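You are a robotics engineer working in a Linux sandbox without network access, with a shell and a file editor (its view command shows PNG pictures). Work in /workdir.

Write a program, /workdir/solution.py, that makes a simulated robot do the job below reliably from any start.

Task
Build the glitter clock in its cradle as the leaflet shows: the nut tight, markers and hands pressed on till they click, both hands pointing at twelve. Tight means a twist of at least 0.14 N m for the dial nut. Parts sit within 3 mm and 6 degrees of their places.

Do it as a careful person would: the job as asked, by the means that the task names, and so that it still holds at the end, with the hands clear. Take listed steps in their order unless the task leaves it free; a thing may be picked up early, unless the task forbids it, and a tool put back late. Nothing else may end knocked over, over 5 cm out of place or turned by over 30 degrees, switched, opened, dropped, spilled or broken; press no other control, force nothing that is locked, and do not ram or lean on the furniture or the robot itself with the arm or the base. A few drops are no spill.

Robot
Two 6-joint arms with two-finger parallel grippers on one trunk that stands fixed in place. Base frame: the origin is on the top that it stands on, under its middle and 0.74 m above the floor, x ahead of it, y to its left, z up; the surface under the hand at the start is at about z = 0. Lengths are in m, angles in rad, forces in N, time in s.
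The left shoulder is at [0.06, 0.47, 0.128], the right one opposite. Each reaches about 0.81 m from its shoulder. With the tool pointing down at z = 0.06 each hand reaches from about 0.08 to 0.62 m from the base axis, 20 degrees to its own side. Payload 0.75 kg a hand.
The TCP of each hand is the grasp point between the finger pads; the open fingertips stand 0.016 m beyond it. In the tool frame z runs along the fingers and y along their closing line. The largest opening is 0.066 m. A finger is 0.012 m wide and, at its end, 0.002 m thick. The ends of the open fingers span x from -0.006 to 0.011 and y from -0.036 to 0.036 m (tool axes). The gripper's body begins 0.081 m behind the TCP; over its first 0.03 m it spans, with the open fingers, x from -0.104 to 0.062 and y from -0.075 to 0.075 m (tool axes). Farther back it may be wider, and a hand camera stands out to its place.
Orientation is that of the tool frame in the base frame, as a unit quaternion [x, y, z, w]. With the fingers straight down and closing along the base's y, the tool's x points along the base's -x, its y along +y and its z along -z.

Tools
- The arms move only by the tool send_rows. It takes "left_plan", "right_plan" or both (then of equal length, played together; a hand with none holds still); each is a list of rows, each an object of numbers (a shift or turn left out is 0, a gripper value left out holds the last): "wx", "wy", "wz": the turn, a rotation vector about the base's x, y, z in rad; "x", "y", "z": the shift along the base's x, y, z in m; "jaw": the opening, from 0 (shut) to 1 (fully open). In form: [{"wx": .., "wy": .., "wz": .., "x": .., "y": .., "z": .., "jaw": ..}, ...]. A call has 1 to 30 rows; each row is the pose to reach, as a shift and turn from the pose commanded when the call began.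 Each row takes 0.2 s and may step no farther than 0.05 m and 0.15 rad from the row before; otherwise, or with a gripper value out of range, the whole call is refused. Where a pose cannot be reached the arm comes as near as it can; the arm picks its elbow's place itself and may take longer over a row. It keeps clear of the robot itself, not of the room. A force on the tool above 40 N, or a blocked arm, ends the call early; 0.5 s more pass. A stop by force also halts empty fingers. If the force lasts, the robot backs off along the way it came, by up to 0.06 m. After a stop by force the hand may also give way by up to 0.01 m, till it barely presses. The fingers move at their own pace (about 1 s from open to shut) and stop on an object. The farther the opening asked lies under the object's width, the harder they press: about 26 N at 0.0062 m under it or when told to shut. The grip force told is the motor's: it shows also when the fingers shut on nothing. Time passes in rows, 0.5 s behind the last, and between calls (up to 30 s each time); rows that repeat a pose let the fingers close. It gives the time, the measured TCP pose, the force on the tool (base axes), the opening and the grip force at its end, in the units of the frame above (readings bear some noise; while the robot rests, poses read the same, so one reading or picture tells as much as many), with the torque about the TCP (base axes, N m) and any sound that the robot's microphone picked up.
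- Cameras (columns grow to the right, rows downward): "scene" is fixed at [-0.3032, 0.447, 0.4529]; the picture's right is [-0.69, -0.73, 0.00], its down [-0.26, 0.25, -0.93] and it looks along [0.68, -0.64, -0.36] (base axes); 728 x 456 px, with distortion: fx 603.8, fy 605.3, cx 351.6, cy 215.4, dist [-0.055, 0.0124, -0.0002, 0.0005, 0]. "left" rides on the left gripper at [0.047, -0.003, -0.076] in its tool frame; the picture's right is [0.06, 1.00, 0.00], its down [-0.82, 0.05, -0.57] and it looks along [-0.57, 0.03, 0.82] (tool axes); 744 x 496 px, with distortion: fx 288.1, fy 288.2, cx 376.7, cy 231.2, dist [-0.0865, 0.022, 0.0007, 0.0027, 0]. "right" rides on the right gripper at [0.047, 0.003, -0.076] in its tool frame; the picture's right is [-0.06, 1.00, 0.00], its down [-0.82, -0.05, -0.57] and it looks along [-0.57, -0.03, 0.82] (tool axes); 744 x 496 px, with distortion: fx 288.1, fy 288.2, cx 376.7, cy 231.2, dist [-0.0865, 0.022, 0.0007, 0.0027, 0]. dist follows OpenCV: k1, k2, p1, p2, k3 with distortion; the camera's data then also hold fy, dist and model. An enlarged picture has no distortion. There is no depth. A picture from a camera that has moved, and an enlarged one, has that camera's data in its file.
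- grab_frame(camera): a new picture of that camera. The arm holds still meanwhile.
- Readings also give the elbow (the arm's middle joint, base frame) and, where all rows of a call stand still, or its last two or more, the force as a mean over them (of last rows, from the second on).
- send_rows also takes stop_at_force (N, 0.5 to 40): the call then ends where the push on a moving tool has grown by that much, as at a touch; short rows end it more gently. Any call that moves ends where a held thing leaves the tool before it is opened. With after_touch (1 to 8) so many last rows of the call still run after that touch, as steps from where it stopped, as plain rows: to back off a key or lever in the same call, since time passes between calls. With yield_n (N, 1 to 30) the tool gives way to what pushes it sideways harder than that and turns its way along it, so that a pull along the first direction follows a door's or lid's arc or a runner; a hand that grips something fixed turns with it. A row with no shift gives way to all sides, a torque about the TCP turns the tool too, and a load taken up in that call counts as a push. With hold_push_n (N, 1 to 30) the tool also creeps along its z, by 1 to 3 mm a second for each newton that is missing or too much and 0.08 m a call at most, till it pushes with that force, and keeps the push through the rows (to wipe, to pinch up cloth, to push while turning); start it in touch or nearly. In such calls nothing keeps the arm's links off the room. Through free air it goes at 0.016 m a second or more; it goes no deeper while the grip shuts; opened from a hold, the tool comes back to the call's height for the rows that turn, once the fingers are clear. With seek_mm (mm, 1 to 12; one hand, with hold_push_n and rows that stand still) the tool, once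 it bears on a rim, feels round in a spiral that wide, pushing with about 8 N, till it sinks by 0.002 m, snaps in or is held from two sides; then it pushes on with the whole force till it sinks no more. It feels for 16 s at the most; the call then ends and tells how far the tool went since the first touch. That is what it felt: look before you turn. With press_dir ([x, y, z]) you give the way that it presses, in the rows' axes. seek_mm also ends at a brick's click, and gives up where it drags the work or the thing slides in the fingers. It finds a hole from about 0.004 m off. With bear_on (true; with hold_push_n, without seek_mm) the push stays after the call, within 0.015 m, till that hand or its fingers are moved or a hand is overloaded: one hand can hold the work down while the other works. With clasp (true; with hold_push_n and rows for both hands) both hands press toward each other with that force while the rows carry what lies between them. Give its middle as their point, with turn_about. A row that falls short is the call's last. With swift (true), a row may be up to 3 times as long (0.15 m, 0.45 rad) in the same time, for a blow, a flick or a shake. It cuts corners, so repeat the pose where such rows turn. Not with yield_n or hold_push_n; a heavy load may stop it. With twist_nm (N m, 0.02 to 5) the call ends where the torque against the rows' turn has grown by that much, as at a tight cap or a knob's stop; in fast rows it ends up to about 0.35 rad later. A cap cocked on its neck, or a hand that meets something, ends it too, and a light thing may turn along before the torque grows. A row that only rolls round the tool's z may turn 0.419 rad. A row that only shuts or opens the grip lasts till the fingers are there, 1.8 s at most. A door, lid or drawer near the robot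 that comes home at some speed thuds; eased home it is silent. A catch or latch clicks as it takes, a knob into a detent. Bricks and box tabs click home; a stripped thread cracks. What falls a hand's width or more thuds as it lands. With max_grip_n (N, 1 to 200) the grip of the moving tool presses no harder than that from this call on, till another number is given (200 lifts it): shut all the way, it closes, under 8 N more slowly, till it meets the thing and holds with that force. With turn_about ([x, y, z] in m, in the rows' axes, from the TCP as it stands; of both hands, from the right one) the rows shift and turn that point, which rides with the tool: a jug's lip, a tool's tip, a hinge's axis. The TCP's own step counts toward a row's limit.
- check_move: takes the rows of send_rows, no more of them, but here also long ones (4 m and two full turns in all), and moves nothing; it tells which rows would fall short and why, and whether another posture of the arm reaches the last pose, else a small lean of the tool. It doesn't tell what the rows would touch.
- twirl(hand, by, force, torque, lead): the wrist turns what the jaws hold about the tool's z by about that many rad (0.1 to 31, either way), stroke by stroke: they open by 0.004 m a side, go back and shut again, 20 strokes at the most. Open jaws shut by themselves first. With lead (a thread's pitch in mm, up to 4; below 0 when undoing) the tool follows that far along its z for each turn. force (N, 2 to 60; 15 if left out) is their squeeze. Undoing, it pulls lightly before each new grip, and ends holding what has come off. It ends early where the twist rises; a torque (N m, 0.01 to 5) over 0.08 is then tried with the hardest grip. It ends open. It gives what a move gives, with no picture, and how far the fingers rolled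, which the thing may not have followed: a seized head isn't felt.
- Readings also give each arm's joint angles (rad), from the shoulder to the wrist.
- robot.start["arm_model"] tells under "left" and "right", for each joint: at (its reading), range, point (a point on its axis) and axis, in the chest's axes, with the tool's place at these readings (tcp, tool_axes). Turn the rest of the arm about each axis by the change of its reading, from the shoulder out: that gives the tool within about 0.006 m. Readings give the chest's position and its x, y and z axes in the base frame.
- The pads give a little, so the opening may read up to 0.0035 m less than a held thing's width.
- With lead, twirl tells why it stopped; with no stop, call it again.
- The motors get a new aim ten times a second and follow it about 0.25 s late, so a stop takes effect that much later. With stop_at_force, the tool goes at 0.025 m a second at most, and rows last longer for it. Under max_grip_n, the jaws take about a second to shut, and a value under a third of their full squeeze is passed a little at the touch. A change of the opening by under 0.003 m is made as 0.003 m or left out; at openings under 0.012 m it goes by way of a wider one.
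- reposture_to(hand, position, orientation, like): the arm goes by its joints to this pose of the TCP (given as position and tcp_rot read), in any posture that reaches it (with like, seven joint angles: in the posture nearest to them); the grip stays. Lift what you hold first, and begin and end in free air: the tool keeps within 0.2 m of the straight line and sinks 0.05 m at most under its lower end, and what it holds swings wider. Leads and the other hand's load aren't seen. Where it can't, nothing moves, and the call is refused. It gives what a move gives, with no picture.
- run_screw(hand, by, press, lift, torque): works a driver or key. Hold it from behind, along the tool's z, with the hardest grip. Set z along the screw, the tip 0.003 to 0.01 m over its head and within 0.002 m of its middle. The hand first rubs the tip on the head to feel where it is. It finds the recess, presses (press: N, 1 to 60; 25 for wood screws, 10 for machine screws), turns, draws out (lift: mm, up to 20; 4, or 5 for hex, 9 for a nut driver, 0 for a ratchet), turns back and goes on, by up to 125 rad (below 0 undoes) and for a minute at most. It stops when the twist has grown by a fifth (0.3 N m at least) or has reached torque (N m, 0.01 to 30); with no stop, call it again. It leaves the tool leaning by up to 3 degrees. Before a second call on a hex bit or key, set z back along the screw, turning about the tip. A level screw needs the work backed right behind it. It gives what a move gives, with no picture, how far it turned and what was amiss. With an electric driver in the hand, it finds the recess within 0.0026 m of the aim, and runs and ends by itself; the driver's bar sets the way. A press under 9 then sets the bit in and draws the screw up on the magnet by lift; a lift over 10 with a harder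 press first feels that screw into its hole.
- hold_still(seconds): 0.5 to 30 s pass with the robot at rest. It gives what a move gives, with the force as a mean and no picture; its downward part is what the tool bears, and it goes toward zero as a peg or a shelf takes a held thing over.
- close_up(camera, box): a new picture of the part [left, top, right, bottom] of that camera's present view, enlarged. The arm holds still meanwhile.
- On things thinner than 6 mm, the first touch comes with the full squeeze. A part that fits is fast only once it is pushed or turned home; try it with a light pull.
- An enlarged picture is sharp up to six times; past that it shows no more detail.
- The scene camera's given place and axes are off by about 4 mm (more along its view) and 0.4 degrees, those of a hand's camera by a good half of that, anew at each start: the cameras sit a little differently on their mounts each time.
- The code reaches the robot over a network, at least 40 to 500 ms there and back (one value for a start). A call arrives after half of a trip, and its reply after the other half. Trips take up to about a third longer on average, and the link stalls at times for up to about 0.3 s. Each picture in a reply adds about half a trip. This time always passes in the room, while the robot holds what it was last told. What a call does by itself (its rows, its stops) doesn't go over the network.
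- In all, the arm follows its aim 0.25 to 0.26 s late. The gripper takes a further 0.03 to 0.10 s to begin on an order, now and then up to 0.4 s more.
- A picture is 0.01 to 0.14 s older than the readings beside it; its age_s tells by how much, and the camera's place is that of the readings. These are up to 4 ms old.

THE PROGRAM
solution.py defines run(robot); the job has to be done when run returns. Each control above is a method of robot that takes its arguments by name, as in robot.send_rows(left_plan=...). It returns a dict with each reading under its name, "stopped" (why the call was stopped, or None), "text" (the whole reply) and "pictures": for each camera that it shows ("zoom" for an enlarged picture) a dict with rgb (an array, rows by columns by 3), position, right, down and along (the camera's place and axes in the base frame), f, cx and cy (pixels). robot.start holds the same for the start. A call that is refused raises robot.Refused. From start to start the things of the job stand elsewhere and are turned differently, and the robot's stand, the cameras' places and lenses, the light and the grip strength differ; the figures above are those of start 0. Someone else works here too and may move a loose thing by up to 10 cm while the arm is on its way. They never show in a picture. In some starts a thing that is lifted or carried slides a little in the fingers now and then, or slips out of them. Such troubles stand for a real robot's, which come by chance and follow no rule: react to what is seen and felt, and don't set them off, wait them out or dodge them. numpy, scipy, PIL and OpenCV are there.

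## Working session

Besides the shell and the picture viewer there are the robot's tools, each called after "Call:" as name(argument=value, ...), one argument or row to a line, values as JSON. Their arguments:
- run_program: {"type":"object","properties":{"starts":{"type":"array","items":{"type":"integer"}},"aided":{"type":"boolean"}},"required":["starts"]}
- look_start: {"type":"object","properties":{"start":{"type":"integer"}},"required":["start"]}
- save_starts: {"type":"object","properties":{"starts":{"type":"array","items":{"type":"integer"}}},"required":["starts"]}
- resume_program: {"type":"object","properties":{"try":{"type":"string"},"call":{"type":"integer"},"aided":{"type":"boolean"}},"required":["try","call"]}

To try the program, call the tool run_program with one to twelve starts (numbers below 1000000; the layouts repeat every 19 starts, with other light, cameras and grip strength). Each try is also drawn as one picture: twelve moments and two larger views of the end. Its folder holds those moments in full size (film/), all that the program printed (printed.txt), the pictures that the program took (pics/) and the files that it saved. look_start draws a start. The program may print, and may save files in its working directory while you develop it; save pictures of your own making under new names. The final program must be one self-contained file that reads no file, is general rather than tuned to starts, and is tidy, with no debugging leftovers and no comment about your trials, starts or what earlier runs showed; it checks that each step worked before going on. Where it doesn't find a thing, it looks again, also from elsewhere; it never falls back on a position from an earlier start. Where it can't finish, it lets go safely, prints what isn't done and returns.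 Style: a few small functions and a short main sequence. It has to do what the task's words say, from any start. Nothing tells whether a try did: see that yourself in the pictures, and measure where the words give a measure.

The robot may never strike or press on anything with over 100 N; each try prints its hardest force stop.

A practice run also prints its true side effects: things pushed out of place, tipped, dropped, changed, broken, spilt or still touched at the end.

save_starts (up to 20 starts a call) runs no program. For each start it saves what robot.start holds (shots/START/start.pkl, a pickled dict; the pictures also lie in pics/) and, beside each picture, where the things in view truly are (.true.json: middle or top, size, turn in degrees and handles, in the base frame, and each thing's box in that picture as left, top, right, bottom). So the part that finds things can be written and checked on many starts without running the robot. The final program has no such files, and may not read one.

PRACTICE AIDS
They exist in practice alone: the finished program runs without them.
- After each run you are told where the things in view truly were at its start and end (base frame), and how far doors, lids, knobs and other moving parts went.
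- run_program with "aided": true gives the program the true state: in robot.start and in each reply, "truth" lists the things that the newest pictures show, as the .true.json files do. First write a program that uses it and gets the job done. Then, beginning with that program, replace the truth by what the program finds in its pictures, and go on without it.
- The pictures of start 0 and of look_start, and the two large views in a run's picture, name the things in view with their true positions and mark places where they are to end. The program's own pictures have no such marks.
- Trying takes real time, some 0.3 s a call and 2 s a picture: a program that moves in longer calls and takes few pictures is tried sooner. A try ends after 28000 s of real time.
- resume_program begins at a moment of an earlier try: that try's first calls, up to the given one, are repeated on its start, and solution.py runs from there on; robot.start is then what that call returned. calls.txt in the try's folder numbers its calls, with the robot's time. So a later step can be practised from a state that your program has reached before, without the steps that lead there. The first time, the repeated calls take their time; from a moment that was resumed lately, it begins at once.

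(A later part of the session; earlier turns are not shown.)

```bash
cd /workdir/dev/src; cat c_arm.py
```

```text
from b_vision import *  # DEV


# ---------------------------------------------------------------- the arm

class Trouble(Exception):
    """A step did not work out as it should."""


FULL_OPENING, SAFE_HEIGHT = 0.066, 0.065
ROW_KEYS = ("x", "y", "z", "wx", "wy", "wz")
HOME = np.array([0, 0.05, -0.1, 0, 1.62, 0])
# What the readings miss: the shoulder's place and lean, joint zeros, sag under gravity, the camera's mount.
ERROR_SPREAD = np.repeat([0.008, 0.005, 0.04, 0.015, 0.004, 0.005], [3, 2, 6, 4, 3, 3])
FRICTION, FRICTION_PER_REACH = np.array([1.5, 2, 4, 2.5, 3.5, 1]) / 1000, np.array([0, 35, 8, 0, 0, 0]) / 1000
# How far each joint's aim must lead, per N m at the shoulder, for a push straight down.
GIVE = np.array([0, 1, 0.37, 0, 0, 0]) / 215
# Cuts through a finger, in mm: z, least and greatest x, its inner and outer side beyond half the opening.
FINGER = [(0, -5.5, 5.5, 0, 2), (-5, -7.5, 6.6, 0.5, 4), (-10, -9.4, 7.7, 1, 6.3), (-16, -11.7, 9, 1.5, 9),
          (-26, -15.5, 11, 2.6, 13.3), (-36, -19.5, 13, 3.8, 17.5), (-52, -26, 16.5, 5.5, 24.5), (-72, -32, 25, 7.5, 28)]
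BODY = MM * np.array([(x, y, -97) for x in (-24, 18) for y in range(-75, 76, 25)]
                     + [(x, y, -116) for x in (-107, -83, -58) for y in (-25, 0, 25)]
                     + [(x, y, z) for x, z in ((45, -80), (60, -92)) for y in (-12, 12)]
                     + [(x, y, z) for x in (-40, 35) for y in (-40, 40) for z in (-145, -215)])


def finger_points(opening, side, margin=0.0):
    return np.array([(x * MM + np.sign(x) * margin, side * (opening / 2 + y), z * MM + margin)
                     for z, low, high, inner, outer in FINGER for x in (low, 0, high)
                     for y in (inner * MM - margin, outer * MM + margin)])


class Arm:
    """One arm. Poses given to it and by it are true ones; it turns them into readings with its error model."""

    def __init__(self, robot, side, scene):
        self.robot, self.side, self.scene = robot, side, scene
        self.shoulder = np.array([0.06, 0.47 if side == "left" else -0.47, 0.128])
        self.errors, self.tint, self.calibrated, self.rounds = np.zeros(21), np.ones(3), False, 0
        self.partner, self.load, self.hold, self.snapped = None, None, None, False
        self.note(robot.start)
        self.aimed = self.joints
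        self.mount = inv(self.reading) @ camera_pose(robot.start["pictures"][side])

    def note(self, reply):
        """Take over the readings of a reply; tells why the call was stopped, if it was."""
        side = self.side
        axes = Rotation.from_quat(reply[side + "_tcp_rot"]).as_matrix()
        self.reading = pose(reply[side + "_position"], axes) @ pose(TIP)
        self.joints, self.width = solve_joints(self.reading, self.shoulder), reply[side + "_width"]
        self.force, self.reply = np.array(reply[side + "_ft_force"]), reply
        self.snapped |= "snap" in reply.get("text", "")
        if self.load:
            self.load.pose = self.tool @ self.hold
        return reply.get("stopped")

    def true_tool(self, joints, errors=None):
        errors = self.errors if errors is None else errors
        frames, angles = link_frames(joints, self.shoulder), joints + errors[5:11]
        for index in range(1, 5):
            lever = frames[-1][..., :3, 3] - frames[index - 1][..., :3, 3]
            angles[..., index] += errors[10 + index] * np.cross(frames[index][..., :3, LINKS[index][0]], lever)[..., 2]
        return pose(self.shoulder) @ from_vector([*errors[:5], 0]) @ link_frames(angles, np.zeros(3))[-1]

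    def true_camera(self, joints, errors=None):
        errors = self.errors if errors is None else errors
        return self.true_tool(joints, errors) @ self.mount @ from_vector(errors[15:])

    @property
    def tool(self):
        return self.true_tool(self.joints)

    def joints_for(self, tool):
        joints = wanted = solve_joints(tool, self.shoulder, 0.997)
        for _ in range(3):
            joints = joints + wrapped(wanted - solve_joints(self.true_tool(joints), self.shoulder))
        return joints

    def bearing(self, point):
        return np.arctan2(point[1] - self.shoulder[1], point[0] - self.shoulder[0])

    def points(self, joints, opening):
        """Points all over the gripper and what it holds, in these postures."""
        load = [moved(self.hold, solid[::1 + len(solid) // 40]) for solid in self.load.shape.bulk] if self.load else []
        return moved(self.true_tool(joints), np.vstack([finger_points(opening, -1), finger_points(opening, 1), BODY, *load]))

    def gap(self, joints, opening, ignore=()):
        """How clear of everything the gripper, its load and the arm are in these postures."""
        elbow = (link_frames(joints, self.shoulder)[1] @ pose((-UPPER_ARM[0], 0, 0)))[..., None, :3, 3]
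        return np.minimum(self.scene.gap(self.points(joints, opening), (*ignore, self.load)), self.scene.room_gap(elbow) - 0.035)

    def awkwardness(self, tools, opening, ignore=(), least=0.0005, ample=0.008):
        """How strained or cramped each of these tool poses is; infinite where it cannot be taken."""
        joints, total = self.joints_for(tools), np.full(tools.shape[:-2], np.inf)
        valid = ((joints > JOINT_LOW) & (joints < JOINT_HIGH)).all(-1)
        valid &= solve_joints(tools, self.shoulder)[..., 2] > JOINT_LOW[2]
        if valid.any():
            gaps = self.gap(joints[valid], opening, ignore)
            strain = (np.maximum(np.abs(joints[valid] - HOME) - (9, 0.8, 0.8, 0.6, 0.7, 1.6), 0) ** 2).sum(1)
            total[valid] = np.where(gaps < least, np.inf, strain + 4 * ramp(gaps, ample, least) ** 2)
        return total

    def in_steps(self, start, goal, step):
        for count in itertools.count(1):
            joints = np.linspace(start, goal, count + 1)
            tools = link_frames(joints, self.shoulder)[-1]
            moves = difference(tools[1:], tools[:-1])
            if norm(moves[:, :3], axis=1).max() < step and norm(moves[:, 3:], axis=1).max() < min(0.14, 4 * step):
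                return joints[1:]

    def send(self, aims, opening=None, **options):
        """Change the joints' aims as these do from their first; tells why the arm was stopped, if it was."""
        aims = np.array(aims) - aims[0] + self.aimed
        path = link_frames(aims, self.shoulder)[-1] @ pose(-TIP)
        for first in range(0, len(path) - 1, 22):
            rows = [dict(zip(ROW_KEYS, step)) for step in difference(path[first + 1:first + 23], path[first]).tolist()]
            if opening is not None:
                rows[0]["jaw"] = float(np.clip(opening / FULL_OPENING, 0, 1))
            stopped = self.note(self.robot.send_rows(**{self.side + "_plan": rows}, **options))
            if stopped:
                self.aimed = self.joints
                return stopped
        self.aimed = aims[-1]

    def anchor(self):
        """Command the present pose outright, so that the joints' aims are known exactly."""
        self.aimed, tcp = self.joints, self.reading @ pose(-TIP)
        self.note(self.robot.reposture_to(hand=self.side, position=tcp[:3, 3].tolist(), like=self.reply[self.side + "_joint angles"],
                                          orientation=Rotation.from_matrix(tcp[:3, :3]).as_quat().tolist()))

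    def roll(self, angle, step=0.38, **options):
        """Turn the last joint alone."""
        angles = np.r_[np.linspace(0, angle, int(abs(angle) / step) + 2), angle]
        return self.send(np.outer(angles, np.eye(6)[5]), **options)

    def play(self, postures, rest, opening=None, **options):
        """Send the arm through these postures, leading each joint by the angle that its friction swallows."""
        reach = norm(link_frames(postures[-1], np.zeros(3))[-1][:2, 3])
        friction, lead, aims = FRICTION + reach * FRICTION_PER_REACH, np.zeros(6), [self.joints]
        for before, after in zip([self.joints, *postures], postures):
            lead = np.clip(lead + 20 * (after - before), -friction, friction)
            aims.extend(self.in_steps(aims[-1], after + lead, 0.046))
        return self.send(aims + aims[-1:] * rest + [postures[-1]], opening, **options)

    def travel(self, tool, opening=None, step=0.035, margin=0.015):
        """Go to a pose through free air, rising toward the home posture on the way if that is needed."""
        ends, wide = np.array([self.joints, self.joints_for(tool)]), max(self.width, opening or 0)
        for blend in (0, 0.1, 0.2, 0.35, 0.6, 1):
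            corners = [ends[0], *(ends + blend * (HOME - ends) * (0, 1, 1, 1, 1, 0)), ends[1]]
            probes = np.vstack([self.in_steps(a, b, 0.008) for a, b in zip([ends[0], *corners], corners)])
            gaps, heights = self.gap(probes, wide), self.points(probes, wide)[..., 2].min(1)
            away = norm(self.true_tool(probes)[:, None, :2, 3] - self.true_tool(ends)[:, :2, 3], axis=2)
            if ((gaps > np.minimum((gaps[[0, -1]] - MM + away / 6).min(1), margin))
                    & (heights > np.minimum((heights[[0, -1]] - 5 * MM + away / 2).min(1), SAFE_HEIGHT))).all():
                break
        legs = [self.in_steps(a, b, step) for a, b in zip(corners, corners[1:]) if norm(a - b) > 0]
        stopped = self.play(np.vstack(legs or [ends[1]]), 3, opening)
        if stopped:
            raise Trouble(f"the {self.side} arm was stopped on its way: {stopped}")

    def glide(self, tool, step=0.01, rest=4, opening=None, **options):
        """Go straight to a near pose; tells why the arm was stopped, if it was."""
        start = self.tool
        move = to_vector(inv(start) @ tool)
        count = int(max(norm(move[:3]) / step, norm(move[3:]) / min(0.13, 10 * step))) + 1
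        joints = self.joints_for(start @ from_vector(np.linspace(0, 1, count + 1)[1:, None] * move))
        return self.play(joints, rest, opening, **options)

    def settle(self, tool, tolerance=0.7 * MM, tries=5):
        """Creep up to a pose until the soft joints have really got there."""
        for _ in range(tries):
            miss = difference(tool, self.tool)
            log("   settle", np.round(miss * 1e3, 1))  # DEV
            if norm(miss[:2]) < tolerance and abs(miss[2]) < 3 * tolerance and norm(miss[3:]) < 1.5 * DEG:
                return
            if self.glide(tool):
                raise Trouble("the hand met something")

    def feel(self, tools):
        """Go through poses that something may keep the hand from, and stop pressing on it afterwards."""
        joints = self.joints_for(tools)
        self.play(joints, 3)
        self.send([joints[-1], self.joints])

    def lower(self, tool):
        """Come gently down to a pose; tells how far above it the hand has stayed."""
        height = (self.tool - tool)[2, 3] - 2 * MM
        self.feel(pose([(0, 0, z) for z in np.linspace(height, -MM, int(abs(height) / (3 * MM)) + 2)]) @ tool)
        log("   lower", np.round(difference(self.tool, tool) * 1e3, 1), self.force)  # DEV
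        return (self.tool - tool)[2, 3]

    def push(self, *forces):
        """Add these forces, one after the other, to a push straight down: the soft joints aim past the touch."""
        return self.send(np.outer([0, *forces], norm(self.reading[:2, 3] - self.shoulder[:2]) * GIVE))

    def press(self, force):
        self.push(*force * np.array([0.3, 0.55, 0.75, 0.9, 1, 1, 1, 1, 0.6, 0.3, 0, 0, 0]))

    def grip(self, opening, **options):
        self.play(self.joints[None], 5, opening, **options)

    def develop(self, data):
        """The picture for a camera's data, with the camera where it truly was."""
        joints = solve_joints(camera_pose(data) @ inv(self.mount), self.shoulder)
        fingers = [moved(self.true_tool(joints), finger_points(data["opening"], side, MM)) for side in (-1, 1)]
        picture = Picture(data, self.true_camera(joints), self.tint, fingers)
        picture.data, picture.joints = data, joints
        return picture

    def picture(self, target=None, radius=None, of_load=False):
        """A wide picture, or an enlarged one of what lies within a radius round the target."""
        if target is None:
            data = self.robot.grab_frame(camera=self.side)["pictures"][self.side]
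        else:
            lens = Picture(self.robot.start["pictures"][self.side], self.true_camera(self.joints))
            middle, half = np.clip(lens.project(target), 40, lens.size - 40), radius * lens.pixels_per_metre(target)
            corners = np.clip(middle + np.outer((-1, 1), (1.2, 1)) * max(half, 41), 0, lens.size - 1)
            data = self.robot.close_up(camera=self.side, box=corners.astype(int).ravel().tolist())["pictures"]["zoom"]
        log_picture(self, data)  # DEV
        picture = self.develop({**data, "opening": self.width})
        if self.load and not of_load:
            picture.hide(self.load.solids(MM if radius else 5 * MM))
        return picture

    def view(self, target, distance, yaws, slants, drops, costs=0.0, least=0.02):
        """The best tool pose that shows the target from this distance, or None.

        The line of sight has a yaw and a slant from the vertical; `drop` puts it below the picture's middle.
        """
        yaws, slants, drops, costs = (grid.ravel() for grid in np.broadcast_arrays(yaws, slants, drops, costs))
        sight = 35 * DEG + drops
        behind = np.c_[np.sin(sight), 0 * sight, -np.cos(sight)] * distance - self.mount[:3, 3]
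        tools = pose(target) @ downward(self.bearing(target) + yaws, slants - sight) @ pose(behind)
        costs = costs + self.awkwardness(tools, FULL_OPENING, least=least, ample=least + 0.02)
        return tools[costs.argmin()] if np.isfinite(costs.min()) else None
```

```bash
cd /workdir/dev/src; cat d_scene.py e_survey.py f_parts.py
```

```text
from c_arm import *  # DEV


# ---------------------------------------------------------------- what stands on the table

class Thing:
    """Something in the scene: `sure` once it was seen from close by, `fitted` once it is part of the clock."""

    def __init__(self, shape, frame, sure=False):
        self.shape, self.pose, self.sure, self.fitted, self.setbacks = shape, frame, sure, False, 0

    @property
    def place(self):
        return self.pose[:3, 3]

    @property
    def middle(self):
        return (self.pose @ pose(self.shape.middle))[:3, 3]

    def solids(self, margin=0.0):
        return [moved(self.pose, solid + margin * np.sign(solid - solid.mean(0))) for solid in self.shape.bulk]


TRUNK = Shape("trunk", black, [lathe((55, 0), (55, 110)), lathe((35, 0), (35, 700))])
ARM_BASE = Shape("arm base", black, [lathe((105, 0), (105, 25)), lathe((70, 0), (70, 150))])
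STAND = Shape("stand", brown, [lathe((60, 0), (60, 45))])
BIG = [TRAY, CRADLE, MOVEMENT, DIAL]
MAP_STEP, MAP_CORNER, MAP_SIZE = 0.005, np.array([-0.3, -0.9]), (240, 340)
GROUND = np.stack([*np.meshgrid(*[MAP_CORNER[i] + MAP_STEP * np.arange(MAP_SIZE[i]) for i in (0, 1)], indexing="ij"),
                   np.zeros(MAP_SIZE)], -1)


def distance_map(blocked):
    return cv2.distanceTransform((~blocked).astype(np.uint8), cv2.DIST_L2, 5) * MAP_STEP


def look_up(ground_map, points):
    cells = np.clip(np.round((points[..., :2] - MAP_CORNER) / MAP_STEP), 0, np.array(MAP_SIZE) - 1).astype(int)
    return ground_map[cells[..., 0], cells[..., 1]]


def tidied(mask, holes, specks):
    closed = cv2.morphologyEx(mask.astype(np.uint8), cv2.MORPH_CLOSE, np.ones((holes, holes)))
    return cv2.morphologyEx(closed, cv2.MORPH_OPEN, np.ones((specks, specks))) > 0


class Scene:
    """The known things, and maps of the distance to the walls and leaflet and to cloth on the table."""

    def __init__(self):
        self.stand = Thing(STAND, pose((0, 0, -1)))
        self.fixed = [self.stand, Thing(TRUNK, pose())] + [Thing(ARM_BASE, pose((0.06, y, 0))) for y in (-0.47, 0.47)]
        self.things = []
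        self.room = self.cloth = np.ones(MAP_SIZE)

    def the(self, shape):
        return next((thing for thing in self.things if thing.shape is shape), None)

    def loose(self):
        return [thing for thing in self.things if thing.shape not in BIG and not thing.fitted]

    def move(self, thing, frame):
        """Note a thing's new pose; the parts of the clock move together."""
        change = frame @ inv(thing.pose)
        for other in self.things:
            if other is thing or other.fitted and thing.fitted:
                other.pose = change @ other.pose

    def level(self, place):
        """The height of what a small thing rests on at this place."""
        for shape, top in ((DIAL, FACE), (TRAY, 5 * MM)):
            thing = self.the(shape)
            if thing and shape.distance(moved(inv(thing.pose), np.array([[*place[:2], thing.place[2]]])))[0] < 0:
                return thing.place[2] + top
        return 0.0

    def room_gap(self, points):
        leaning = points - points[..., 2:] * (0.3, 0, 0)
        return look_up(self.room, leaning).min(-1)

    def gap(self, points, ignore=()):
        """The least distance from each set of points to anything."""
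        gaps = np.minimum(points[..., 2], outside(look_up(self.cloth, points) - MAP_STEP, points[..., 2] - 0.045))
        gaps = np.minimum(gaps.min(-1), self.room_gap(points) - MAP_STEP)
        low, high = points.reshape(-1, 3).min(0), points.reshape(-1, 3).max(0)
        for thing in self.fixed + self.things:
            extent = (thing.shape.radius + 0.05,) * 2 + (0.1,)
            if thing not in ignore and (thing.place > low - extent).all() and (thing.place < high + extent).all():
                gaps = np.minimum(gaps, thing.shape.distance(moved(inv(thing.pose), points)).min(-1))
        return gaps

    def chart(self, pictures, dial):
        """Make the maps from wide pictures: the walls and the leaflet are paler than the table."""
        total, weight, cloth = np.zeros((3, *MAP_SIZE))
        for picture in map(copy.copy, pictures):
            picture.hide(dial.solids(0.015))
            pixels = picture.project(GROUND)
            shown = picture.shows(pixels) & ((GROUND - picture.camera[:3, 3]) @ picture.camera[:3, 2] > 0.1)
            colours = picture.sample(pixels)
            share = shown * picture.likeness(plain, colours)
            total, weight = total + share * picture.likeness(paleness, colours), weight + share
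            cloth += shown * (picture.likeness(navy, colours) - 2 * share)
        sums = [cv2.GaussianBlur(layer, (0, 0), 1) + 1e-4 * cv2.GaussianBlur(layer, (0, 0), 12) for layer in (total, weight)]
        shade = sums[0] / (sums[1] + 1e-12)
        x, y = GROUND[..., 0], GROUND[..., 1]
        table = np.median(shade[(abs(x - 0.35) < 0.1) & (abs(y + 0.25) < 0.3)])
        tall = tidied((shade > table + 0.055) & ((x > 0.35) & (y < 0.1) | (x > 0.6) | (x > 0.25) & (y < -0.55)), 3, 13)
        tall = np.logical_or.accumulate(tall | tall[int((0.3 - MAP_CORNER[0]) / MAP_STEP)])
        self.room = distance_map(tall) - distance_map(~tall)
        self.cloth = distance_map(tidied(tidied((cloth > 0.3) & (x > 0.1) & (y > 0), 1, 5), 25, 1))


# ---------------------------------------------------------------- recognising the large things

def best_fit(pictures, shape, guesses, slack, reaches, count=160):
    return max((Fit(pictures, shape, guess, slack, reaches, count) for guess in guesses), key=lambda fit: fit.match)


def twelve_direction(picture, middle):
    """The dial's yaw from its colours: it is blue at nine and red at three."""
    points = middle + MM * np.array([(x, y, 0) for x in range(-55, 56, 5) for y in range(-55, 56, 5)
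                                     if np.hypot(x, y) < 55])
    pixels = picture.project(points)
    redness = picture.likeness(lambda red, blue, light: red - blue / 2, picture.sample(pixels[None]))[0]
    shown = picture.shows(pixels)
    slope = np.linalg.lstsq(np.c_[points[:, :2], np.ones(len(points))][shown], redness[shown], rcond=None)[0]
    return np.arctan2(slope[1], slope[0])


def wall_contrast(picture, frame):
    """How much brighter the wall round the cradle's pocket and notch is than the shade on its two sides."""
    x, y = np.meshgrid(np.arange(-45, 46), np.arange(-45, 52))
    block, pocket, notch = (np.maximum(abs(x) - width / 2, abs(y - middle) - length / 2)
                            for width, length, middle in ((73, 83, 5), (57.5, 57.5, 0), (19, 40, 19)))
    beside = np.maximum(block, -np.minimum(pocket, notch))
    light = np.log(picture.sample(picture.project(moved(frame, MM * np.dstack([x, y, 35 + 0 * x]))))[..., 0] + 10)
    return light[abs(beside + 2) < 1.5].mean() - light[abs(beside - 1.5) < 1.1].mean()


def spot(picture, shape, level):
    """Fits for all that looks like this large thing in a picture, standing at this level."""
    sides = shape.size[:2]
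    top = level + shape.solids[0][:, 2].max()
    for blob in blobs(picture, shape.material, top, 0.6 * sides.min()):
        if blob.width < 0.75 * sides.min() or blob.length > 1.25 * sides.max() + 0.025:
            continue
        if shape is DIAL:
            yaws = [twelve_direction(picture, np.array([*blob.middle, top]))]
        else:
            yaws = blob.direction + np.arange(1, 5, 2 if shape is TRAY else 1) * np.pi / 2
        yield best_fit([picture], shape, [pose((*blob.middle, level)) @ spin(2, yaw) for yaw in yaws],
                       (15, 15, 10, 4, 4, 15), (12, 6, 3), 240)


def levelled(frame, level):
    return pose((*frame[:2, 3], level)) @ spin(2, heading(frame))
from d_scene import *  # DEV


# ---------------------------------------------------------------- looking round and calibrating

# Where the hands look round from: bearing (degrees) and distance from the shoulder, height, pitch (degrees).
LOOKOUTS = {"right": [(-10, 0.3, 0.26, 0), (-10, 0.24, 0.2, -15), (40, 0.24, 0.2, -15), (70, 0.24, 0.2, -15),
                      (50, 0.3, 0.26, 0), (50, 0.5, 0.26, 15), (60, 0.45, 0.26, 0), (70, 0.5, 0.26, 15)],
            "left": [(-75, 0.3, 0.25, -10), (-65, 0.36, 0.25, -10), (-45, 0.4, 0.25, 0)]}
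PARKING = {"right": (25, 0.27, 0.26, 0), "left": (-5, 0.26, 0.24, 0)}
# Distance, and in degrees the line of sight's yaw, its slant and how far below the picture's middle it lies.
CALIBRATION_VIEWS = [(0.26, 0, 10, 10), (0.36, 0, 30, 0), (0.25, 0, 50, 15), (0.3, -70, 20, 15), (0.2, -140, 30, 5),
                     (0.2, -40, 45, 10), (0.18, 0, 5, 15), (0.2, 40, 45, 10), (0.22, 70, 25, 10), (0.2, 140, 30, 5)]
LOOSELY, ON_TABLE = (15, 15, 10, 4, 4, 10), (10, 10, 0.3, 0.1, 0.1, 10)


def station(arm, bearing, distance, height, pitch):
    place = arm.shoulder * (1, 1, 0) + (distance * np.cos(bearing * DEG), distance * np.sin(bearing * DEG), height)
    return pose(place) @ downward(bearing * DEG, pitch * DEG)


def park(arm):
    parking = station(arm, *PARKING[arm.side])
    if norm(arm.tool[:3, 3] - parking[:3, 3]) > 0.04:
        arm.travel(parking)


def look_round(arm):
    """Wide pictures of the whole table, each time from slightly different places."""
    pictures, shift = [], np.array([7, 0.01, 0.01, 2]) * (0, 1, -1)[arm.rounds % 3]
    arm.rounds += 1
    for lookout in LOOKOUTS[arm.side]:
        arm.travel(station(arm, *lookout + shift))
        pictures.append(arm.picture())
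    if arm.calibrated:
        return pictures
    arm.tint = table_tint([picture.data for picture in pictures])
    return [arm.develop(picture.data) for picture in pictures]


def adjust(arm, landmark, fits, freedom):
    """Find the arm's errors, and the landmark's place, that explain these fits; tells how far off each stays."""
    joints = np.array([fit.pictures[0].joints for fit in fits])
    seen = np.array([inv(fit.pictures[0].camera) @ fit.pose for fit in fits])
    noise = inv([fit.information + np.eye(6) for fit in fits]) + np.diag(np.repeat([0.2 * MM, 0.0007], 3) ** 2)
    weights, start = inv(np.linalg.cholesky(noise)), landmark.pose
    spread = np.r_[ERROR_SPREAD, freedom, freedom, 10 * freedom]

    def placed(values):
        return start @ pose((*values[21:23], 0)) @ spin(2, values[23])

    def misfit(values):
        gaps = to_vector(inv(arm.true_camera(joints, values[:21]) @ seen) @ placed(values))
        return np.r_[(weights @ gaps[..., None]).ravel(), values / spread]

    result = least_squares(misfit, np.r_[arm.errors, 0, 0, 0], x_scale=spread, loss="soft_l1", f_scale=3, ftol=1e-4)
    arm.errors, landmark.pose = result.x[:21], placed(result.x)
    return np.sqrt(np.mean(result.fun[:-24].reshape(-1, 6) ** 2, 1))


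def calibrate(arm, landmark, freedom):
    """Learn what the arm's readings miss by looking at one thing from many sides."""
    shape, fits = landmark.shape, []
    asides, shares = np.meshgrid(np.arange(-45, 46, 15), (1, 0.75, 0.5))
    for distance, yaw, slant, drop in CALIBRATION_VIEWS:
        top = landmark.place + (0, 0, shape.height)
        tool = arm.view(top, distance, (yaw + asides) * DEG, slant * shares * DEG, drop * DEG,
                        (asides / 30) ** 2 + 3 * (1 - shares), least=0.03)
        if tool is None:
            continue
        arm.travel(tool, margin=0.03)
        picture = arm.picture(top, shape.radius + 0.025)
        guesses = [guess for fit in spot(picture, shape, landmark.place[2]) for guess in fit.pose @ turns(2)
                   if abs(heading(inv(landmark.pose) @ guess)) < 0.25]
        fit = best_fit([picture], shape, [landmark.pose] + guesses, LOOSELY, (12, 6, 3, 1.5, 1), 320)
        log("  view", np.round(to_vector(inv(landmark.pose) @ fit.pose) * 1e3, 1), round(fit.match, 2))  # DEV
        if fit.match > 0.3:
            fits.append(fit)
            misfits = adjust(arm, landmark, fits, freedom)
            log("   adjust", np.round(misfits, 1))  # DEV
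            if misfits.max() > 2.5:
                del fits[misfits.argmax()]
                adjust(arm, landmark, fits, freedom)
    if len(fits) < 6:
        raise Trouble(f"the {arm.side} arm's views of the {shape.name} do not agree")
    arm.calibrated = True
    return [fit.pictures[0] for fit in fits]


def learn_dial(arm, dial, pictures):
    """Learn the dial's glitter pattern, and with it refine the arm's errors."""
    for count in (1, len(pictures)):
        pictures, DIAL.pattern = [arm.develop(picture.data) for picture in pictures], None
        dial.pose = Fit(pictures, DIAL, dial.pose, (2, 2, 0.01, 0.01, 0.01, 2), (2, 1, 0.7), 320).pose
        DIAL.pattern = learn_pattern(pictures[:count], dial.pose)
        adjust(arm, dial, [Fit([picture], DIAL, dial.pose, LOOSELY, (3, 1)) for picture in pictures], 0.01)
from e_survey import *  # DEV


# ---------------------------------------------------------------- finding the parts

CHANCE = np.random.default_rng(1)


def look_at(arm, target, distance, yaw, slant):
    """Bring the hand's camera as near to this view of the target as the arm allows."""
    asides, slants = np.arange(-90, 91, 15)[:, None, None], np.array([0, -12, 12, 24])[:, None]
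    for factor in (1, 1.3, 1.8):
        tool = arm.view(target, distance * factor, yaw + asides * DEG, (slant + slants) * DEG,
                        np.array([8, 20]) * DEG, (asides / 30) ** 2 + (slants / 12) ** 2 + np.array([0, 0.7]), 0.025)
        if tool is not None:
            return arm.travel(tool, FULL_OPENING)
    raise Trouble(f"the {arm.side} hand cannot get a view")


def in_plain_view(picture, thing):
    sight = thing.middle - picture.camera[:3, 3]
    pixels = picture.project(np.vstack(thing.solids(4 * MM)))
    return norm(sight[:2]) < -1.15 * sight[2] and norm(sight) < 0.5 and picture.shows(pixels).all()


def still_there(picture, thing):
    points = moved(thing.pose, thing.shape.solids[0] * 0.6 + thing.shape.solids[0].mean(0) * 0.4)
    return picture.likeness(thing.shape.material, picture.sample(picture.project(points)[None])).mean() > 0.15


def unknown(material, length, width):
    return Shape("unknown", material, [slab(length / MM, width / MM, 0.45 * width / MM, (0, 16))])


def sightings(scene, picture):
    """A box round each gold or black patch that is of the size of a small part."""
    face = scene.the(DIAL).place + (0, 0, FACE)
    for material, level in itertools.product((gold, black), (0, face[2])):
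        for blob in blobs(picture, material, level + 8 * MM, 7 * MM):
            place = np.array([*blob.middle, level])
            on_dial = norm(picture.on_level(picture.project(place + (0, 0, 8 * MM)), face[2]) - face) < DIAL.radius
            if (blob.whole and 9 * MM < blob.width < 0.032 and blob.length < 0.075 and place[0] > -0.03
                    and min(look_up(scene.room, place), look_up(scene.cloth, place)) > 0.004 and on_dial == (level > 0)):
                yield Thing(unknown(material, blob.length, blob.width), pose(place) @ spin(2, blob.direction))


def spot_best(scene, pictures, shape, level):
    fits = [fit for picture in pictures for fit in spot(picture, shape, level)
            if fit.match > 0.45 and look_up(scene.room, fit.pose[:3, 3]) > 0.02]
    return max(fits, key=lambda fit: fit.support * fit.match, default=None)


def notice(scene, picture):
    """Bring the scene up to date with a wide picture."""
    for thing in [scene.the(shape) for shape in BIG]:
        fit = spot_best(scene, [picture], thing.shape, thing.place[2])
        if fit and norm(fit.pose[:2, 3] - thing.place[:2]) > 0.015:
            log("  MOVED", thing.shape.name, thing.place * 1e3, fit.pose[:3, 3] * 1e3, fit.match)  # DEV
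            scene.move(thing, levelled(fit.pose, thing.place[2]))
            thing.sure = False
    picture, dial, movement = copy.copy(picture), scene.the(DIAL), scene.the(MOVEMENT)
    picture.hide([solid for thing in (*scene.fixed, scene.the(CRADLE), movement) for solid in thing.solids(3 * MM)], dial.solids())
    picture.hide([moved(dial.pose, NUMERAL), *movement.solids(3 * MM)[-2:]]
                 + [solid for thing in scene.things if thing.fitted and thing.shape not in BIG for solid in thing.solids(3 * MM)])
    for thing in scene.loose():
        if in_plain_view(picture, thing) and not (thing.sure and still_there(picture, thing)):
            scene.things.remove(thing)
    for new in sightings(scene, picture):
        if all(old.shape.distance(moved(inv(old.pose), new.place[None]))[0] > 5 * MM for old in scene.loose()
               if old.shape.material is new.shape.material):
            scene.things.append(new)


def likelihood(pictures, shape, frame):
    """How well each picture on its own shows this shape at about this pose, roughly and in detail."""
    rough = [Fit([picture], shape, frame, (1.5, 1.5, 1.5, 3, 3, 3), (2.5, 1.5, 1.5), 80) for picture in pictures]
    fine = [Fit(fit.pictures, shape, fit.pose, (1, 1, 1, 3, 3, 3), (1, 0.5, 0.4)) for fit in rough]
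    return np.mean([fit.match for fit in rough + fine])


def guesses_for(shape, seen, level):
    """Poses in which a part might lie where this was seen; glare may have hidden either end of a hand."""
    count = 8 if shape in LYING else 2 if shape in HANDS else 1
    lengthwise = heading(seen.pose) + np.pi / 2 * (seen.shape.size[0] > seen.shape.size[1])
    spare = (shape.size[1] - max(seen.shape.size[:2])) / 2
    shifts = [(0, spare, 0), (0, -spare, 0)] if shape in HANDS and spare > 3 * MM else [(0, 0, 0)]
    return [pose((*seen.middle[:2], level)) @ spin(2, lengthwise) @ turn @ pose(shift - shape.middle * (1, 1, 0))
            for turn in turns(count) for shift in shifts]


def recognise(pictures, seen, level):
    """The part and pose that explain best what these close pictures show of a thing, and how well."""
    slack, found = (5, 5, 1.5, 10 if level else 1, 1, 25), []
    for shape in ROUND + HANDS + LYING + [POCKETED] * int(0 < level < 0.01):
        if shape.material is seen[0].shape.material:
            guesses = [guess for each in seen[:1 if shape in LYING else 2] for guess in guesses_for(shape, each, level)]
            best = best_fit(pictures, shape, guesses, slack, (6, 4, 2.5, 1.5, 1), 80).pose
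            found += [(likelihood(pictures, shape, frame), shape, frame)
                      for frame in [best] + [best @ spin(2, np.pi)] * (shape in LYING)]
    log("   recognise", [(entry[1].name, float(round(entry[0], 2))) for entry in found])  # DEV
    return max(found, key=lambda entry: entry[0])


def examine(arm, thing):
    """Look at a small thing from close by and from several sides, to settle what it is and how it lies."""
    scene, pictures, seen, material, aside = arm.scene, [], [], thing.shape.material, CHANCE.uniform(-10, 10)
    target, radius, thing.sure = thing.middle, thing.shape.size.max() / 2 + 0.012, False
    for yaw in (aside - 55, aside + 55):
        look_at(arm, target, 0.2, yaw * DEG, 30)
        notice(scene, arm.picture())
        near = [other for other in scene.loose() if other.shape.material is material and not other.sure
                and norm(other.middle - target) < 0.03]
        if near:
            seen.append(min(near, key=lambda other: norm(other.middle - target)))
            target, radius = seen[-1].middle, max(radius, seen[-1].shape.size.max() / 2 + 0.012)
        pictures.append(arm.picture(target, radius))
    scene.things = [other for other in scene.things if other is not thing and other not in seen]
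    if not seen:
        return
    match, shape, frame = recognise(pictures, seen, scene.level(target))
    if shape in LYING:
        look_at(arm, frame[:3, 3], 0.18, wrapped(2 * (heading(frame) - arm.bearing(target))) / 2, 30)
        pictures.append(arm.picture(target, 0.02))
        match, shape, frame = recognise(pictures, [Thing(shape, frame)], scene.level(target))
    thing.shape, thing.pose = (shape, frame) if match > 0.35 else (unknown(material, 0.02, 0.02), levelled(pose(target), frame[2, 3]))
    thing.sure = True
    scene.things.append(thing)
    log("  examined", thing.shape.name, np.round(thing.middle * 1e3, 1), round(heading(thing.pose) / DEG), round(match, 2))  # DEV


def measure(arm, thing):
    """Look at the cradle, the movement or the dial from two sides, and settle its pose; tells if it is there."""
    shape, pictures = thing.shape, []
    for yaw in (-55 * DEG, 55 * DEG):
        look_at(arm, thing.middle, shape.radius + 0.14, yaw, 15)
        wide = arm.picture()
        fit = spot_best(arm.scene, [wide], shape, thing.place[2])
        if fit is None:
            return False
        if norm(fit.pose[:2, 3] - thing.place[:2]) > 0.006:
            pictures = []
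        thing.pose = levelled(fit.pose, thing.place[2])
        notice(arm.scene, wide)
        pictures.append(arm.picture(thing.middle, shape.radius + 0.02))
    guesses = [thing.pose @ spin(2, turn * np.pi / 2) for turn in range(1 if shape is DIAL else 4)]
    fit = best_fit(pictures, shape, guesses, (10, 10, 1, 0.5, 0.5, 10), (8, 4, 2, 1), 300)
    thing.pose, thing.sure = fit.pose, fit.match > 0.4
    if shape is CRADLE:
        thing.pose = max((fit.pose @ spin(2, turn * np.pi / 2) for turn in range(4)),
                         key=lambda frame: sum(wall_contrast(picture, frame) for picture in pictures))
    log("  measured", shape.name, np.round(thing.place * 1e3, 1), round(heading(thing.pose) / DEG, 1), round(fit.match, 2))  # DEV
    return thing.sure


def search(arm):
    """Look round once more, and give what could not be made out before another chance."""
    for thing in arm.scene.loose():
        thing.sure &= thing.shape.name != "unknown"
    for picture in look_round(arm):
        notice(arm.scene, picture)


def locate(arm, shape):
    """The cradle, the movement or the dial, with its pose settled."""
    thing = arm.scene.the(shape)
    if not thing.sure and not measure(arm, thing):
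        raise Trouble(f"the {shape.name} cannot be made out")
    return thing


def find(arm, kind):
    """The handiest loose part of this kind, seen from close by; None if there is none to be seen."""
    def unlikeliness(thing):
        sides = np.sort(thing.shape.size[:2]) - np.sort(kind.size[:2])
        size = 0 if thing.shape.kind is kind else norm(np.maximum(np.abs(sides - (0, 4 * MM)) - (2 * MM, 6 * MM), 0))
        return norm(thing.place - arm.shoulder) + 30 * size + thing.setbacks

    for _ in range(20):
        thing = min((thing for thing in arm.scene.loose() if thing.shape.material is kind.material
                     and (thing.shape.kind is kind or not thing.sure)), key=unlikeliness, default=None)
        if thing is None or thing.sure:
            return thing
        examine(arm, thing)
```

```bash
cd /workdir/dev/src; cat g_skills.py
```

```text
from f_parts import *  # DEV


# ---------------------------------------------------------------- taking and putting down

# How each part is held, in mm: where the fingertips go, its width there, and the opening to come with.
GRIPS = {MOVEMENT: ((0, 0, 10), 56, 66), DIAL: ((76.15, 0, 5), 8.5, 17.5), NUT: ((0, 2.8, 2), 21.8, 33),
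         LARGE: ((0, 0, 7.5), 15.8, 27), SMALL: ((0, 0, 7.5), 12.6, 24),
         HOUR_HAND: ((0, 0, 2), 15.8, 27), MINUTE_HAND: ((0, 0, 2), 15.8, 27)}


def hover(shape):
    """How far over its grip the fingers are well clear of a part."""
    return max(np.vstack(shape.bulk)[:, 2].max() - GRIPS[shape.kind][0][2] * MM, 0.008) + 0.02


def grasps(shape, pitches):
    """Tool poses for gripping a part, in the frame of its kind, and what each one costs."""
    point, pitches = np.array(GRIPS[shape.kind][0]) * MM, np.array(pitches) * DEG
    if shape in LYING:
        leans = np.array([0, 10, 20, 27, 34, 40, 46]) * DEG
        tools = pose((0, 0, shape.radius)) @ spin(0, -leans)[:, None] @ turns(2) @ pose((0, 0, -2 * MM)) @ downward(np.pi / 2)
        return (inv(shape.laying) @ tools).reshape(-1, 4, 4), np.repeat(((leans - 35 * DEG) / (20 * DEG)) ** 2, 2)
    yaws = np.arange(0, 360, 90 if shape is DIAL else 180 if shape is MOVEMENT else 15) * DEG
    yaws = yaws[np.abs(np.sin(yaws)) < 0.6] if shape in HANDS else yaws
    tools = spin(2, yaws)[:, None, None] @ pose(point) @ turns(1 + (shape is DIAL))[:, None] @ downward(-np.pi / 2, pitches)
    costs = (pitches / (15 * DEG)) ** 2 + (shape in HANDS) * 4 * np.sin(yaws)[:, None, None] ** 2
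    return tools.reshape(-1, 4, 4), np.broadcast_to(costs, tools.shape[:3]).ravel()


def plan(arm, thing, goals, goal_costs=0.0, pitches=(0,)):
    """The best grasp of a thing together with the best of its goal poses for that grasp, or None."""
    def awkwardness(tools):
        return sum(arm.awkwardness(raised(tools, height), GRIPS[thing.shape.kind][2] * MM, [thing])
                   for height in (0, 6 * MM, hover(thing.shape)))

    tools, costs = grasps(thing.shape, pitches)
    costs, best = costs + awkwardness(thing.pose @ thing.shape.laying @ tools), (np.inf, None)
    for index in costs.argsort()[:14]:
        if costs[index] < best[0] and len(goals):
            totals = costs[index] + goal_costs + awkwardness(goals @ tools[index])
            if totals.min() < best[0]:
                best = totals.min(), (tools[index], goals[totals.argmin()])
    log("  plan", thing.shape.name, arm.side, np.round(best[0], 1), np.round(costs.min(), 1))  # DEV
    return best[1]


def check_grip(arm):
    load = arm.load
    if arm.width < GRIPS[load.shape][1] * MM / 2:
        arm.load, load.pose = None, levelled(load.pose, 0)
        raise Trouble(f"the {load.shape.name} has slipped out of the fingers")


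def look_at_load(arm):
    """Measure how the load sits in the fingers."""
    check_grip(arm)
    load = arm.load
    picture = arm.picture(load.middle, load.shape.size.max() / 2 + 0.008, of_load=True)
    slack = (3, 1, 3, 6, 6, 6) if load.shape is DIAL else (2, 0.4, 1.2, 1.5, 4, 3)
    fit = Fit([picture], load.shape, load.pose, slack, (4, 2.5, 1.5, 1, 0.7), pivot=inv(arm.hold))
    log("   hold", np.round(to_vector(inv(arm.tool) @ fit.pose @ inv(arm.hold)) * 1e3, 1), round(fit.match, 2), arm.width)  # DEV
    load.pose, arm.hold = fit.pose, inv(arm.tool) @ fit.pose


def grab(arm, thing, grasp):
    """Go over a thing, look once more where it is, and grip it."""
    shape, (_, width, opening) = thing.shape, GRIPS[thing.shape.kind]
    grasp, thing.sure = shape.laying @ grasp, False
    arm.travel(raised(thing.pose @ grasp, hover(shape)), opening * MM)
    picture = arm.picture(thing.middle, shape.size.max() / 2 + 0.012)
    fit = Fit([picture], shape, thing.pose, (3, 3, 0.7, 1, 1, 5), (4, 2.5, 1.5, 1))
    log("   hover", np.round(difference(fit.pose, thing.pose) * 1e3, 1), round(fit.match, 2))  # DEV
    if fit.match < 0.3:
        raise Trouble(f"the {shape.name} is no longer where it was")
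    thing.pose = fit.pose
    tool = thing.pose @ grasp
    arm.glide(raised(tool, 0.013))
    arm.settle(raised(tool, 0.013), MM)
    arm.glide(tool, step=0.005)
    arm.settle(tool, MM, 2)
    arm.grip(0)
    log("   gripped", arm.width, np.round(difference(arm.tool, tool) * 1e3, 1))  # DEV
    if abs(arm.width / MM - width + 1) > 3:
        arm.grip(opening * MM)
        raise Trouble(f"the fingers did not get hold of the {shape.name}")
    centring = pose((0, (inv(grasp) - inv(arm.tool) @ thing.pose)[1, 3], 0))
    arm.load, arm.hold, thing.shape = thing, centring @ inv(arm.tool) @ thing.pose @ shape.laying, shape.kind


def take(arm, thing, grasp):
    grab(arm, thing, grasp)
    arm.glide(raised(arm.tool, 0.03), step=0.006)
    look_at_load(arm)


def let_go(arm):
    thing, arm.load = arm.load, None
    arm.grip(GRIPS[thing.shape][2] * MM)
    arm.glide(raised(arm.tool, hover(thing.shape)), step=0.006)


def carry(arm, goal, height):
    arm.travel(raised(goal, height) @ inv(arm.hold), step=0.025)
    check_grip(arm)


def set_down(arm, goal):
    thing = arm.load
    carry(arm, goal, 0.025)
    look_at_load(arm)
    arm.settle(raised(goal, 0.006) @ inv(arm.hold), 2 * MM, 3)
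    arm.lower(goal @ inv(arm.hold))
    let_go(arm)
    middle = thing.middle * (1, 1, 0)
    thing.pose = goal if thing.shape is DIAL else pose(middle) @ spin(2, heading(goal)) @ pose(-thing.shape.middle * (1, 1, 0))


def free_places(arm, builder, thing, shape):
    """Poses on the bare table, handy for the builder, in which the arm might put a thing down, and their costs."""
    clearance = 0.035 + max(shape.size[:2]) / 2
    spots = GROUND[::4, ::4].reshape(-1, 3)
    spots = spots[(spots[:, 0] > 0.07) & (norm(spots - builder.shoulder, axis=1) < 0.58)]
    spots = spots[arm.scene.gap(spots[:, None] + (0, 0, clearance), [thing]) > clearance - MM / 10]
    reach, own_reach = (norm((spots - each.shoulder)[:, :2], axis=1) for each in (builder, arm))
    upright = pose(spots + (0, 0, 0.01)) @ downward(builder.bearing(spots.T))
    costs = (np.min([builder.awkwardness(upright @ turn, 0.035, [thing]) for turn in turns(4)], 0, initial=np.inf)
             + ((reach - 0.42) / 0.12) ** 2 + 30 * np.maximum(own_reach - 0.55, 0) + 4 * norm(spots - thing.place, axis=1)
             + CHANCE.random(len(spots)))
    best = [index for index in costs.argsort()[:24:2] if np.isfinite(costs[index])]
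    tilts = np.array([0, 8, 15] if thing.shape in LYING and shape not in LYING else [0]) * DEG
    attitudes = (turns(18)[:, None] @ spin(0, -tilts) @ shape.laying).reshape(-1, 4, 4)
    points = moved(attitudes, np.vstack(shape.kind.solids))
    attitudes[:, :3, 3] -= np.c_[(points.max(1) + points.min(1))[:, :2] / 2, points[..., 2].min(1)]
    lengthwise = (spots[best] - builder.shoulder)[:, :2] / reach[best, None] @ attitudes[:, :2, 2].T
    costs = costs[best, None] + np.resize((tilts / (10 * DEG)) ** 2, len(attitudes)) + 3 * lengthwise ** 2
    return (pose(spots[best])[:, None] @ attitudes).reshape(-1, 4, 4), costs.ravel()


# ---------------------------------------------------------------- joining parts

def sight(arm, base, point, radius):
    """Settle from one picture, past the load, just where a part of the clock is."""
    fit = Fit([arm.picture(point, radius)], base.shape, base.pose, (4, 4, 1, 0.3, 0.3, 3), (6, 2.5, 1), 300)
    log("   sight", np.round(difference(fit.pose, base.pose) * 1e3, 1), round(fit.match, 2), round(fit.support))  # DEV
    if fit.match < 0.25:
        base.sure = False
        raise Trouble(f"the {base.shape.name} is no longer where it was")
    arm.scene.move(base, fit.pose)


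def aim(arm, base, seat, heights):
    """Hold the load right over its seat on the base, by looking at both from ever lower heights."""
    for height in heights:
        arm.settle(raised(base.pose @ seat, height) @ inv(arm.hold), MM, 3)
        look_at_load(arm)
        sight(arm, base, (base.pose @ seat)[:3, 3], 0.1 if base.shape is CRADLE else 0.05)


def tip_in(arm, goal):
    """Put the movement into its pocket corner first, and slide it against the walls there as it comes level."""
    aside, heights, tilts = np.array([(2, 14, 5), (2, 11, 5), (2, 8.5, 5), (2, 6.2, 5), (2, 6.2, 5), (0, 6.2, 5), (-1.5, 6.2, 5),
                                      (-1.5, 5, 4), (-1.7, 3.5, 2.7), (-2, 2, 1.3), (-2, 0.5, 0), (-2, -1, 0)]).T
    tools = goal @ from_vector(np.c_[aside * MM, aside * MM, heights * MM, tilts * DEG, -tilts * DEG, 0 * tilts]) @ inv(arm.hold)
    arm.settle(tools[0])
    arm.feel(tools[1:])
    log("   tipped", np.round(difference(arm.tool @ arm.hold, goal) * 1e3, 1), arm.force)  # DEV


def twist(arm):
    """The torque with which the wrist turns clockwise, from its reading and from how far it trails its aim."""
    return (arm.reply[arm.side + "_torque"][2] + 11.5 * (arm.aimed - arm.joints)[5] - 0.02) / 2


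def tighten(arm, dial):
    """Run the nut down its thread in long strokes of the wrist, and finish with short ones till the fingers slip."""
    opening, turned, snug, peaks = GRIPS[NUT][2] * MM, 0, False, []
    tools = turns(72) @ pose((0, TIP[0], FACE + 6 * MM)) @ downward(-np.pi / 2)
    angles = arm.joints_for(dial.pose @ tools)[:, 5]
    free = np.isfinite(arm.awkwardness(dial.pose @ tools, opening, [dial], least=0.01)) & (abs(angles) < 2.3)
    spans = [np.min(angles[~free & (angles > angle)], initial=2.3) - angle - 0.1 for angle in angles] * free
    tool, span = tools[spans.argmax()], spans.max()
    arm.anchor()
    arm.travel(raised(dial.pose @ tool, 0.03), opening)
    while turned < 25 * np.pi and len(peaks) < 4:
        sight(arm, dial, dial.middle, 0.05)
        arm.settle(raised(dial.pose @ tool, -min(turned / 12, 2.5) * MM), 0.6 * MM if snug else MM)
        start, peak = arm.joints[5], 0
        arm.grip(0)
        if abs(arm.width / MM - GRIPS[NUT][1] + 1) > 2.5:
            arm.grip(opening)
            raise Trouble("the nut is not on its thread")
        if snug:
            arm.push(3, 6)
            for _ in range(7):
                arm.roll(0.15, 0.1)
                peak = max(peak, twist(arm))
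                log("    twist", round(twist(arm), 2), arm.width)  # DEV
                if peak > 0.27 or peak > 0.17 and twist(arm) < peak - 0.06:
                    break
            arm.push(-6)
            snug = peak > 0.14
            peaks += [peak] * int(snug)
        else:
            snug = arm.roll(span, 0.38 if turned < 28 else 0.15, twist_nm=0.12)
        turned += arm.joints[5] - start
        log("   stroke", round(turned, 1), round(peak, 2), np.round((inv(dial.pose) @ arm.tool @ pose(-TIP * (1, 0, 0)))[:3, 3] * 1e3, 1))  # DEV
        arm.grip(opening)
        if snug and not peak:
            arm.anchor()
        arm.roll(start - arm.joints[5])
        if sum(peak > 0.22 for peak in peaks) >= 2:
            break
    arm.glide(raised(arm.tool, 0.03))
    if max(peaks, default=0) < 0.19:
        raise Trouble("the nut does not get tight")


# Heights over the dial's underside, in mm: of the rim that a part has to get past, and of where it comes to rest.
SEATS = {NUT: (29.8, 14.5), LARGE: (10, 5), SMALL: (10, 5), HOUR_HAND: (29.8, 21), MINUTE_HAND: (35.8, 30)}


def insert(arm, dial, seat):
    """Line the load up with its seat on the dial and lower it; tells how far past the rim it has got."""
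    depth = np.subtract(*SEATS[arm.load.shape]) * MM
    arm.glide(raised(dial.pose @ seat, depth + 8 * MM) @ inv(arm.hold), step=0.005)
    aim(arm, dial, seat, [depth + 8 * MM])
    tool = dial.pose @ seat @ inv(arm.hold)
    arm.settle(raised(tool, depth + 2 * MM), 0.45 * MM, 8)
    return depth - arm.lower(raised(tool, max(depth - 8 * MM, 0) if arm.load.shape in HANDS else 0))


def press_from_above(arm, dial, part, force):
    """Press on a part that stands loose in its seat, with the fingertips together or, for a hand, astride the pin."""
    sight(arm, dial, part.middle, 0.05)
    tool = pose(part.place + (0, 0, part.shape.height), arm.tool[:3, :3])
    arm.glide(raised(tool, 0.012), opening=7 * MM if part.shape in HANDS else 0, rest=8)
    arm.settle(raised(tool, 4 * MM), 0.6 * MM, 6)
    arm.lower(tool)
    arm.press(force)
    arm.glide(raised(tool, 0.02), step=0.005)


def click_in(arm, dial, seat):
    """Press the load into its seat on the dial till it clicks, and let it go."""
    part, (rim, rest), arm.snapped = arm.load, SEATS[arm.load.shape], False
    carry(arm, dial.pose @ seat, (rim - rest + 25) * MM)
    aim(arm, dial, seat, [(rim - rest + 20) * MM])
    for force in (27, 29, 31, 33, 33):
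        depth = insert(arm, dial, seat)
        if depth > 0.7 * MM or force > 27:
            arm.press(force)
            look_at_load(arm)
            depth = rim * MM - (part.place - dial.place)[2]
        log("   pressed", force, round(depth * 1e3, 1), arm.snapped)  # DEV
        if arm.snapped or depth > 2 * MM:
            break
    else:
        raise Trouble(f"the {part.shape.name} does not go in")
    let_go(arm)
    part.pose, part.fitted = dial.pose @ seat, True
    for force in (29, 34, 38):
        if not arm.snapped:
            press_from_above(arm, dial, part, force)
    if not arm.snapped:
        part.fitted = False
        raise Trouble(f"the {part.shape.name} has not clicked")
```

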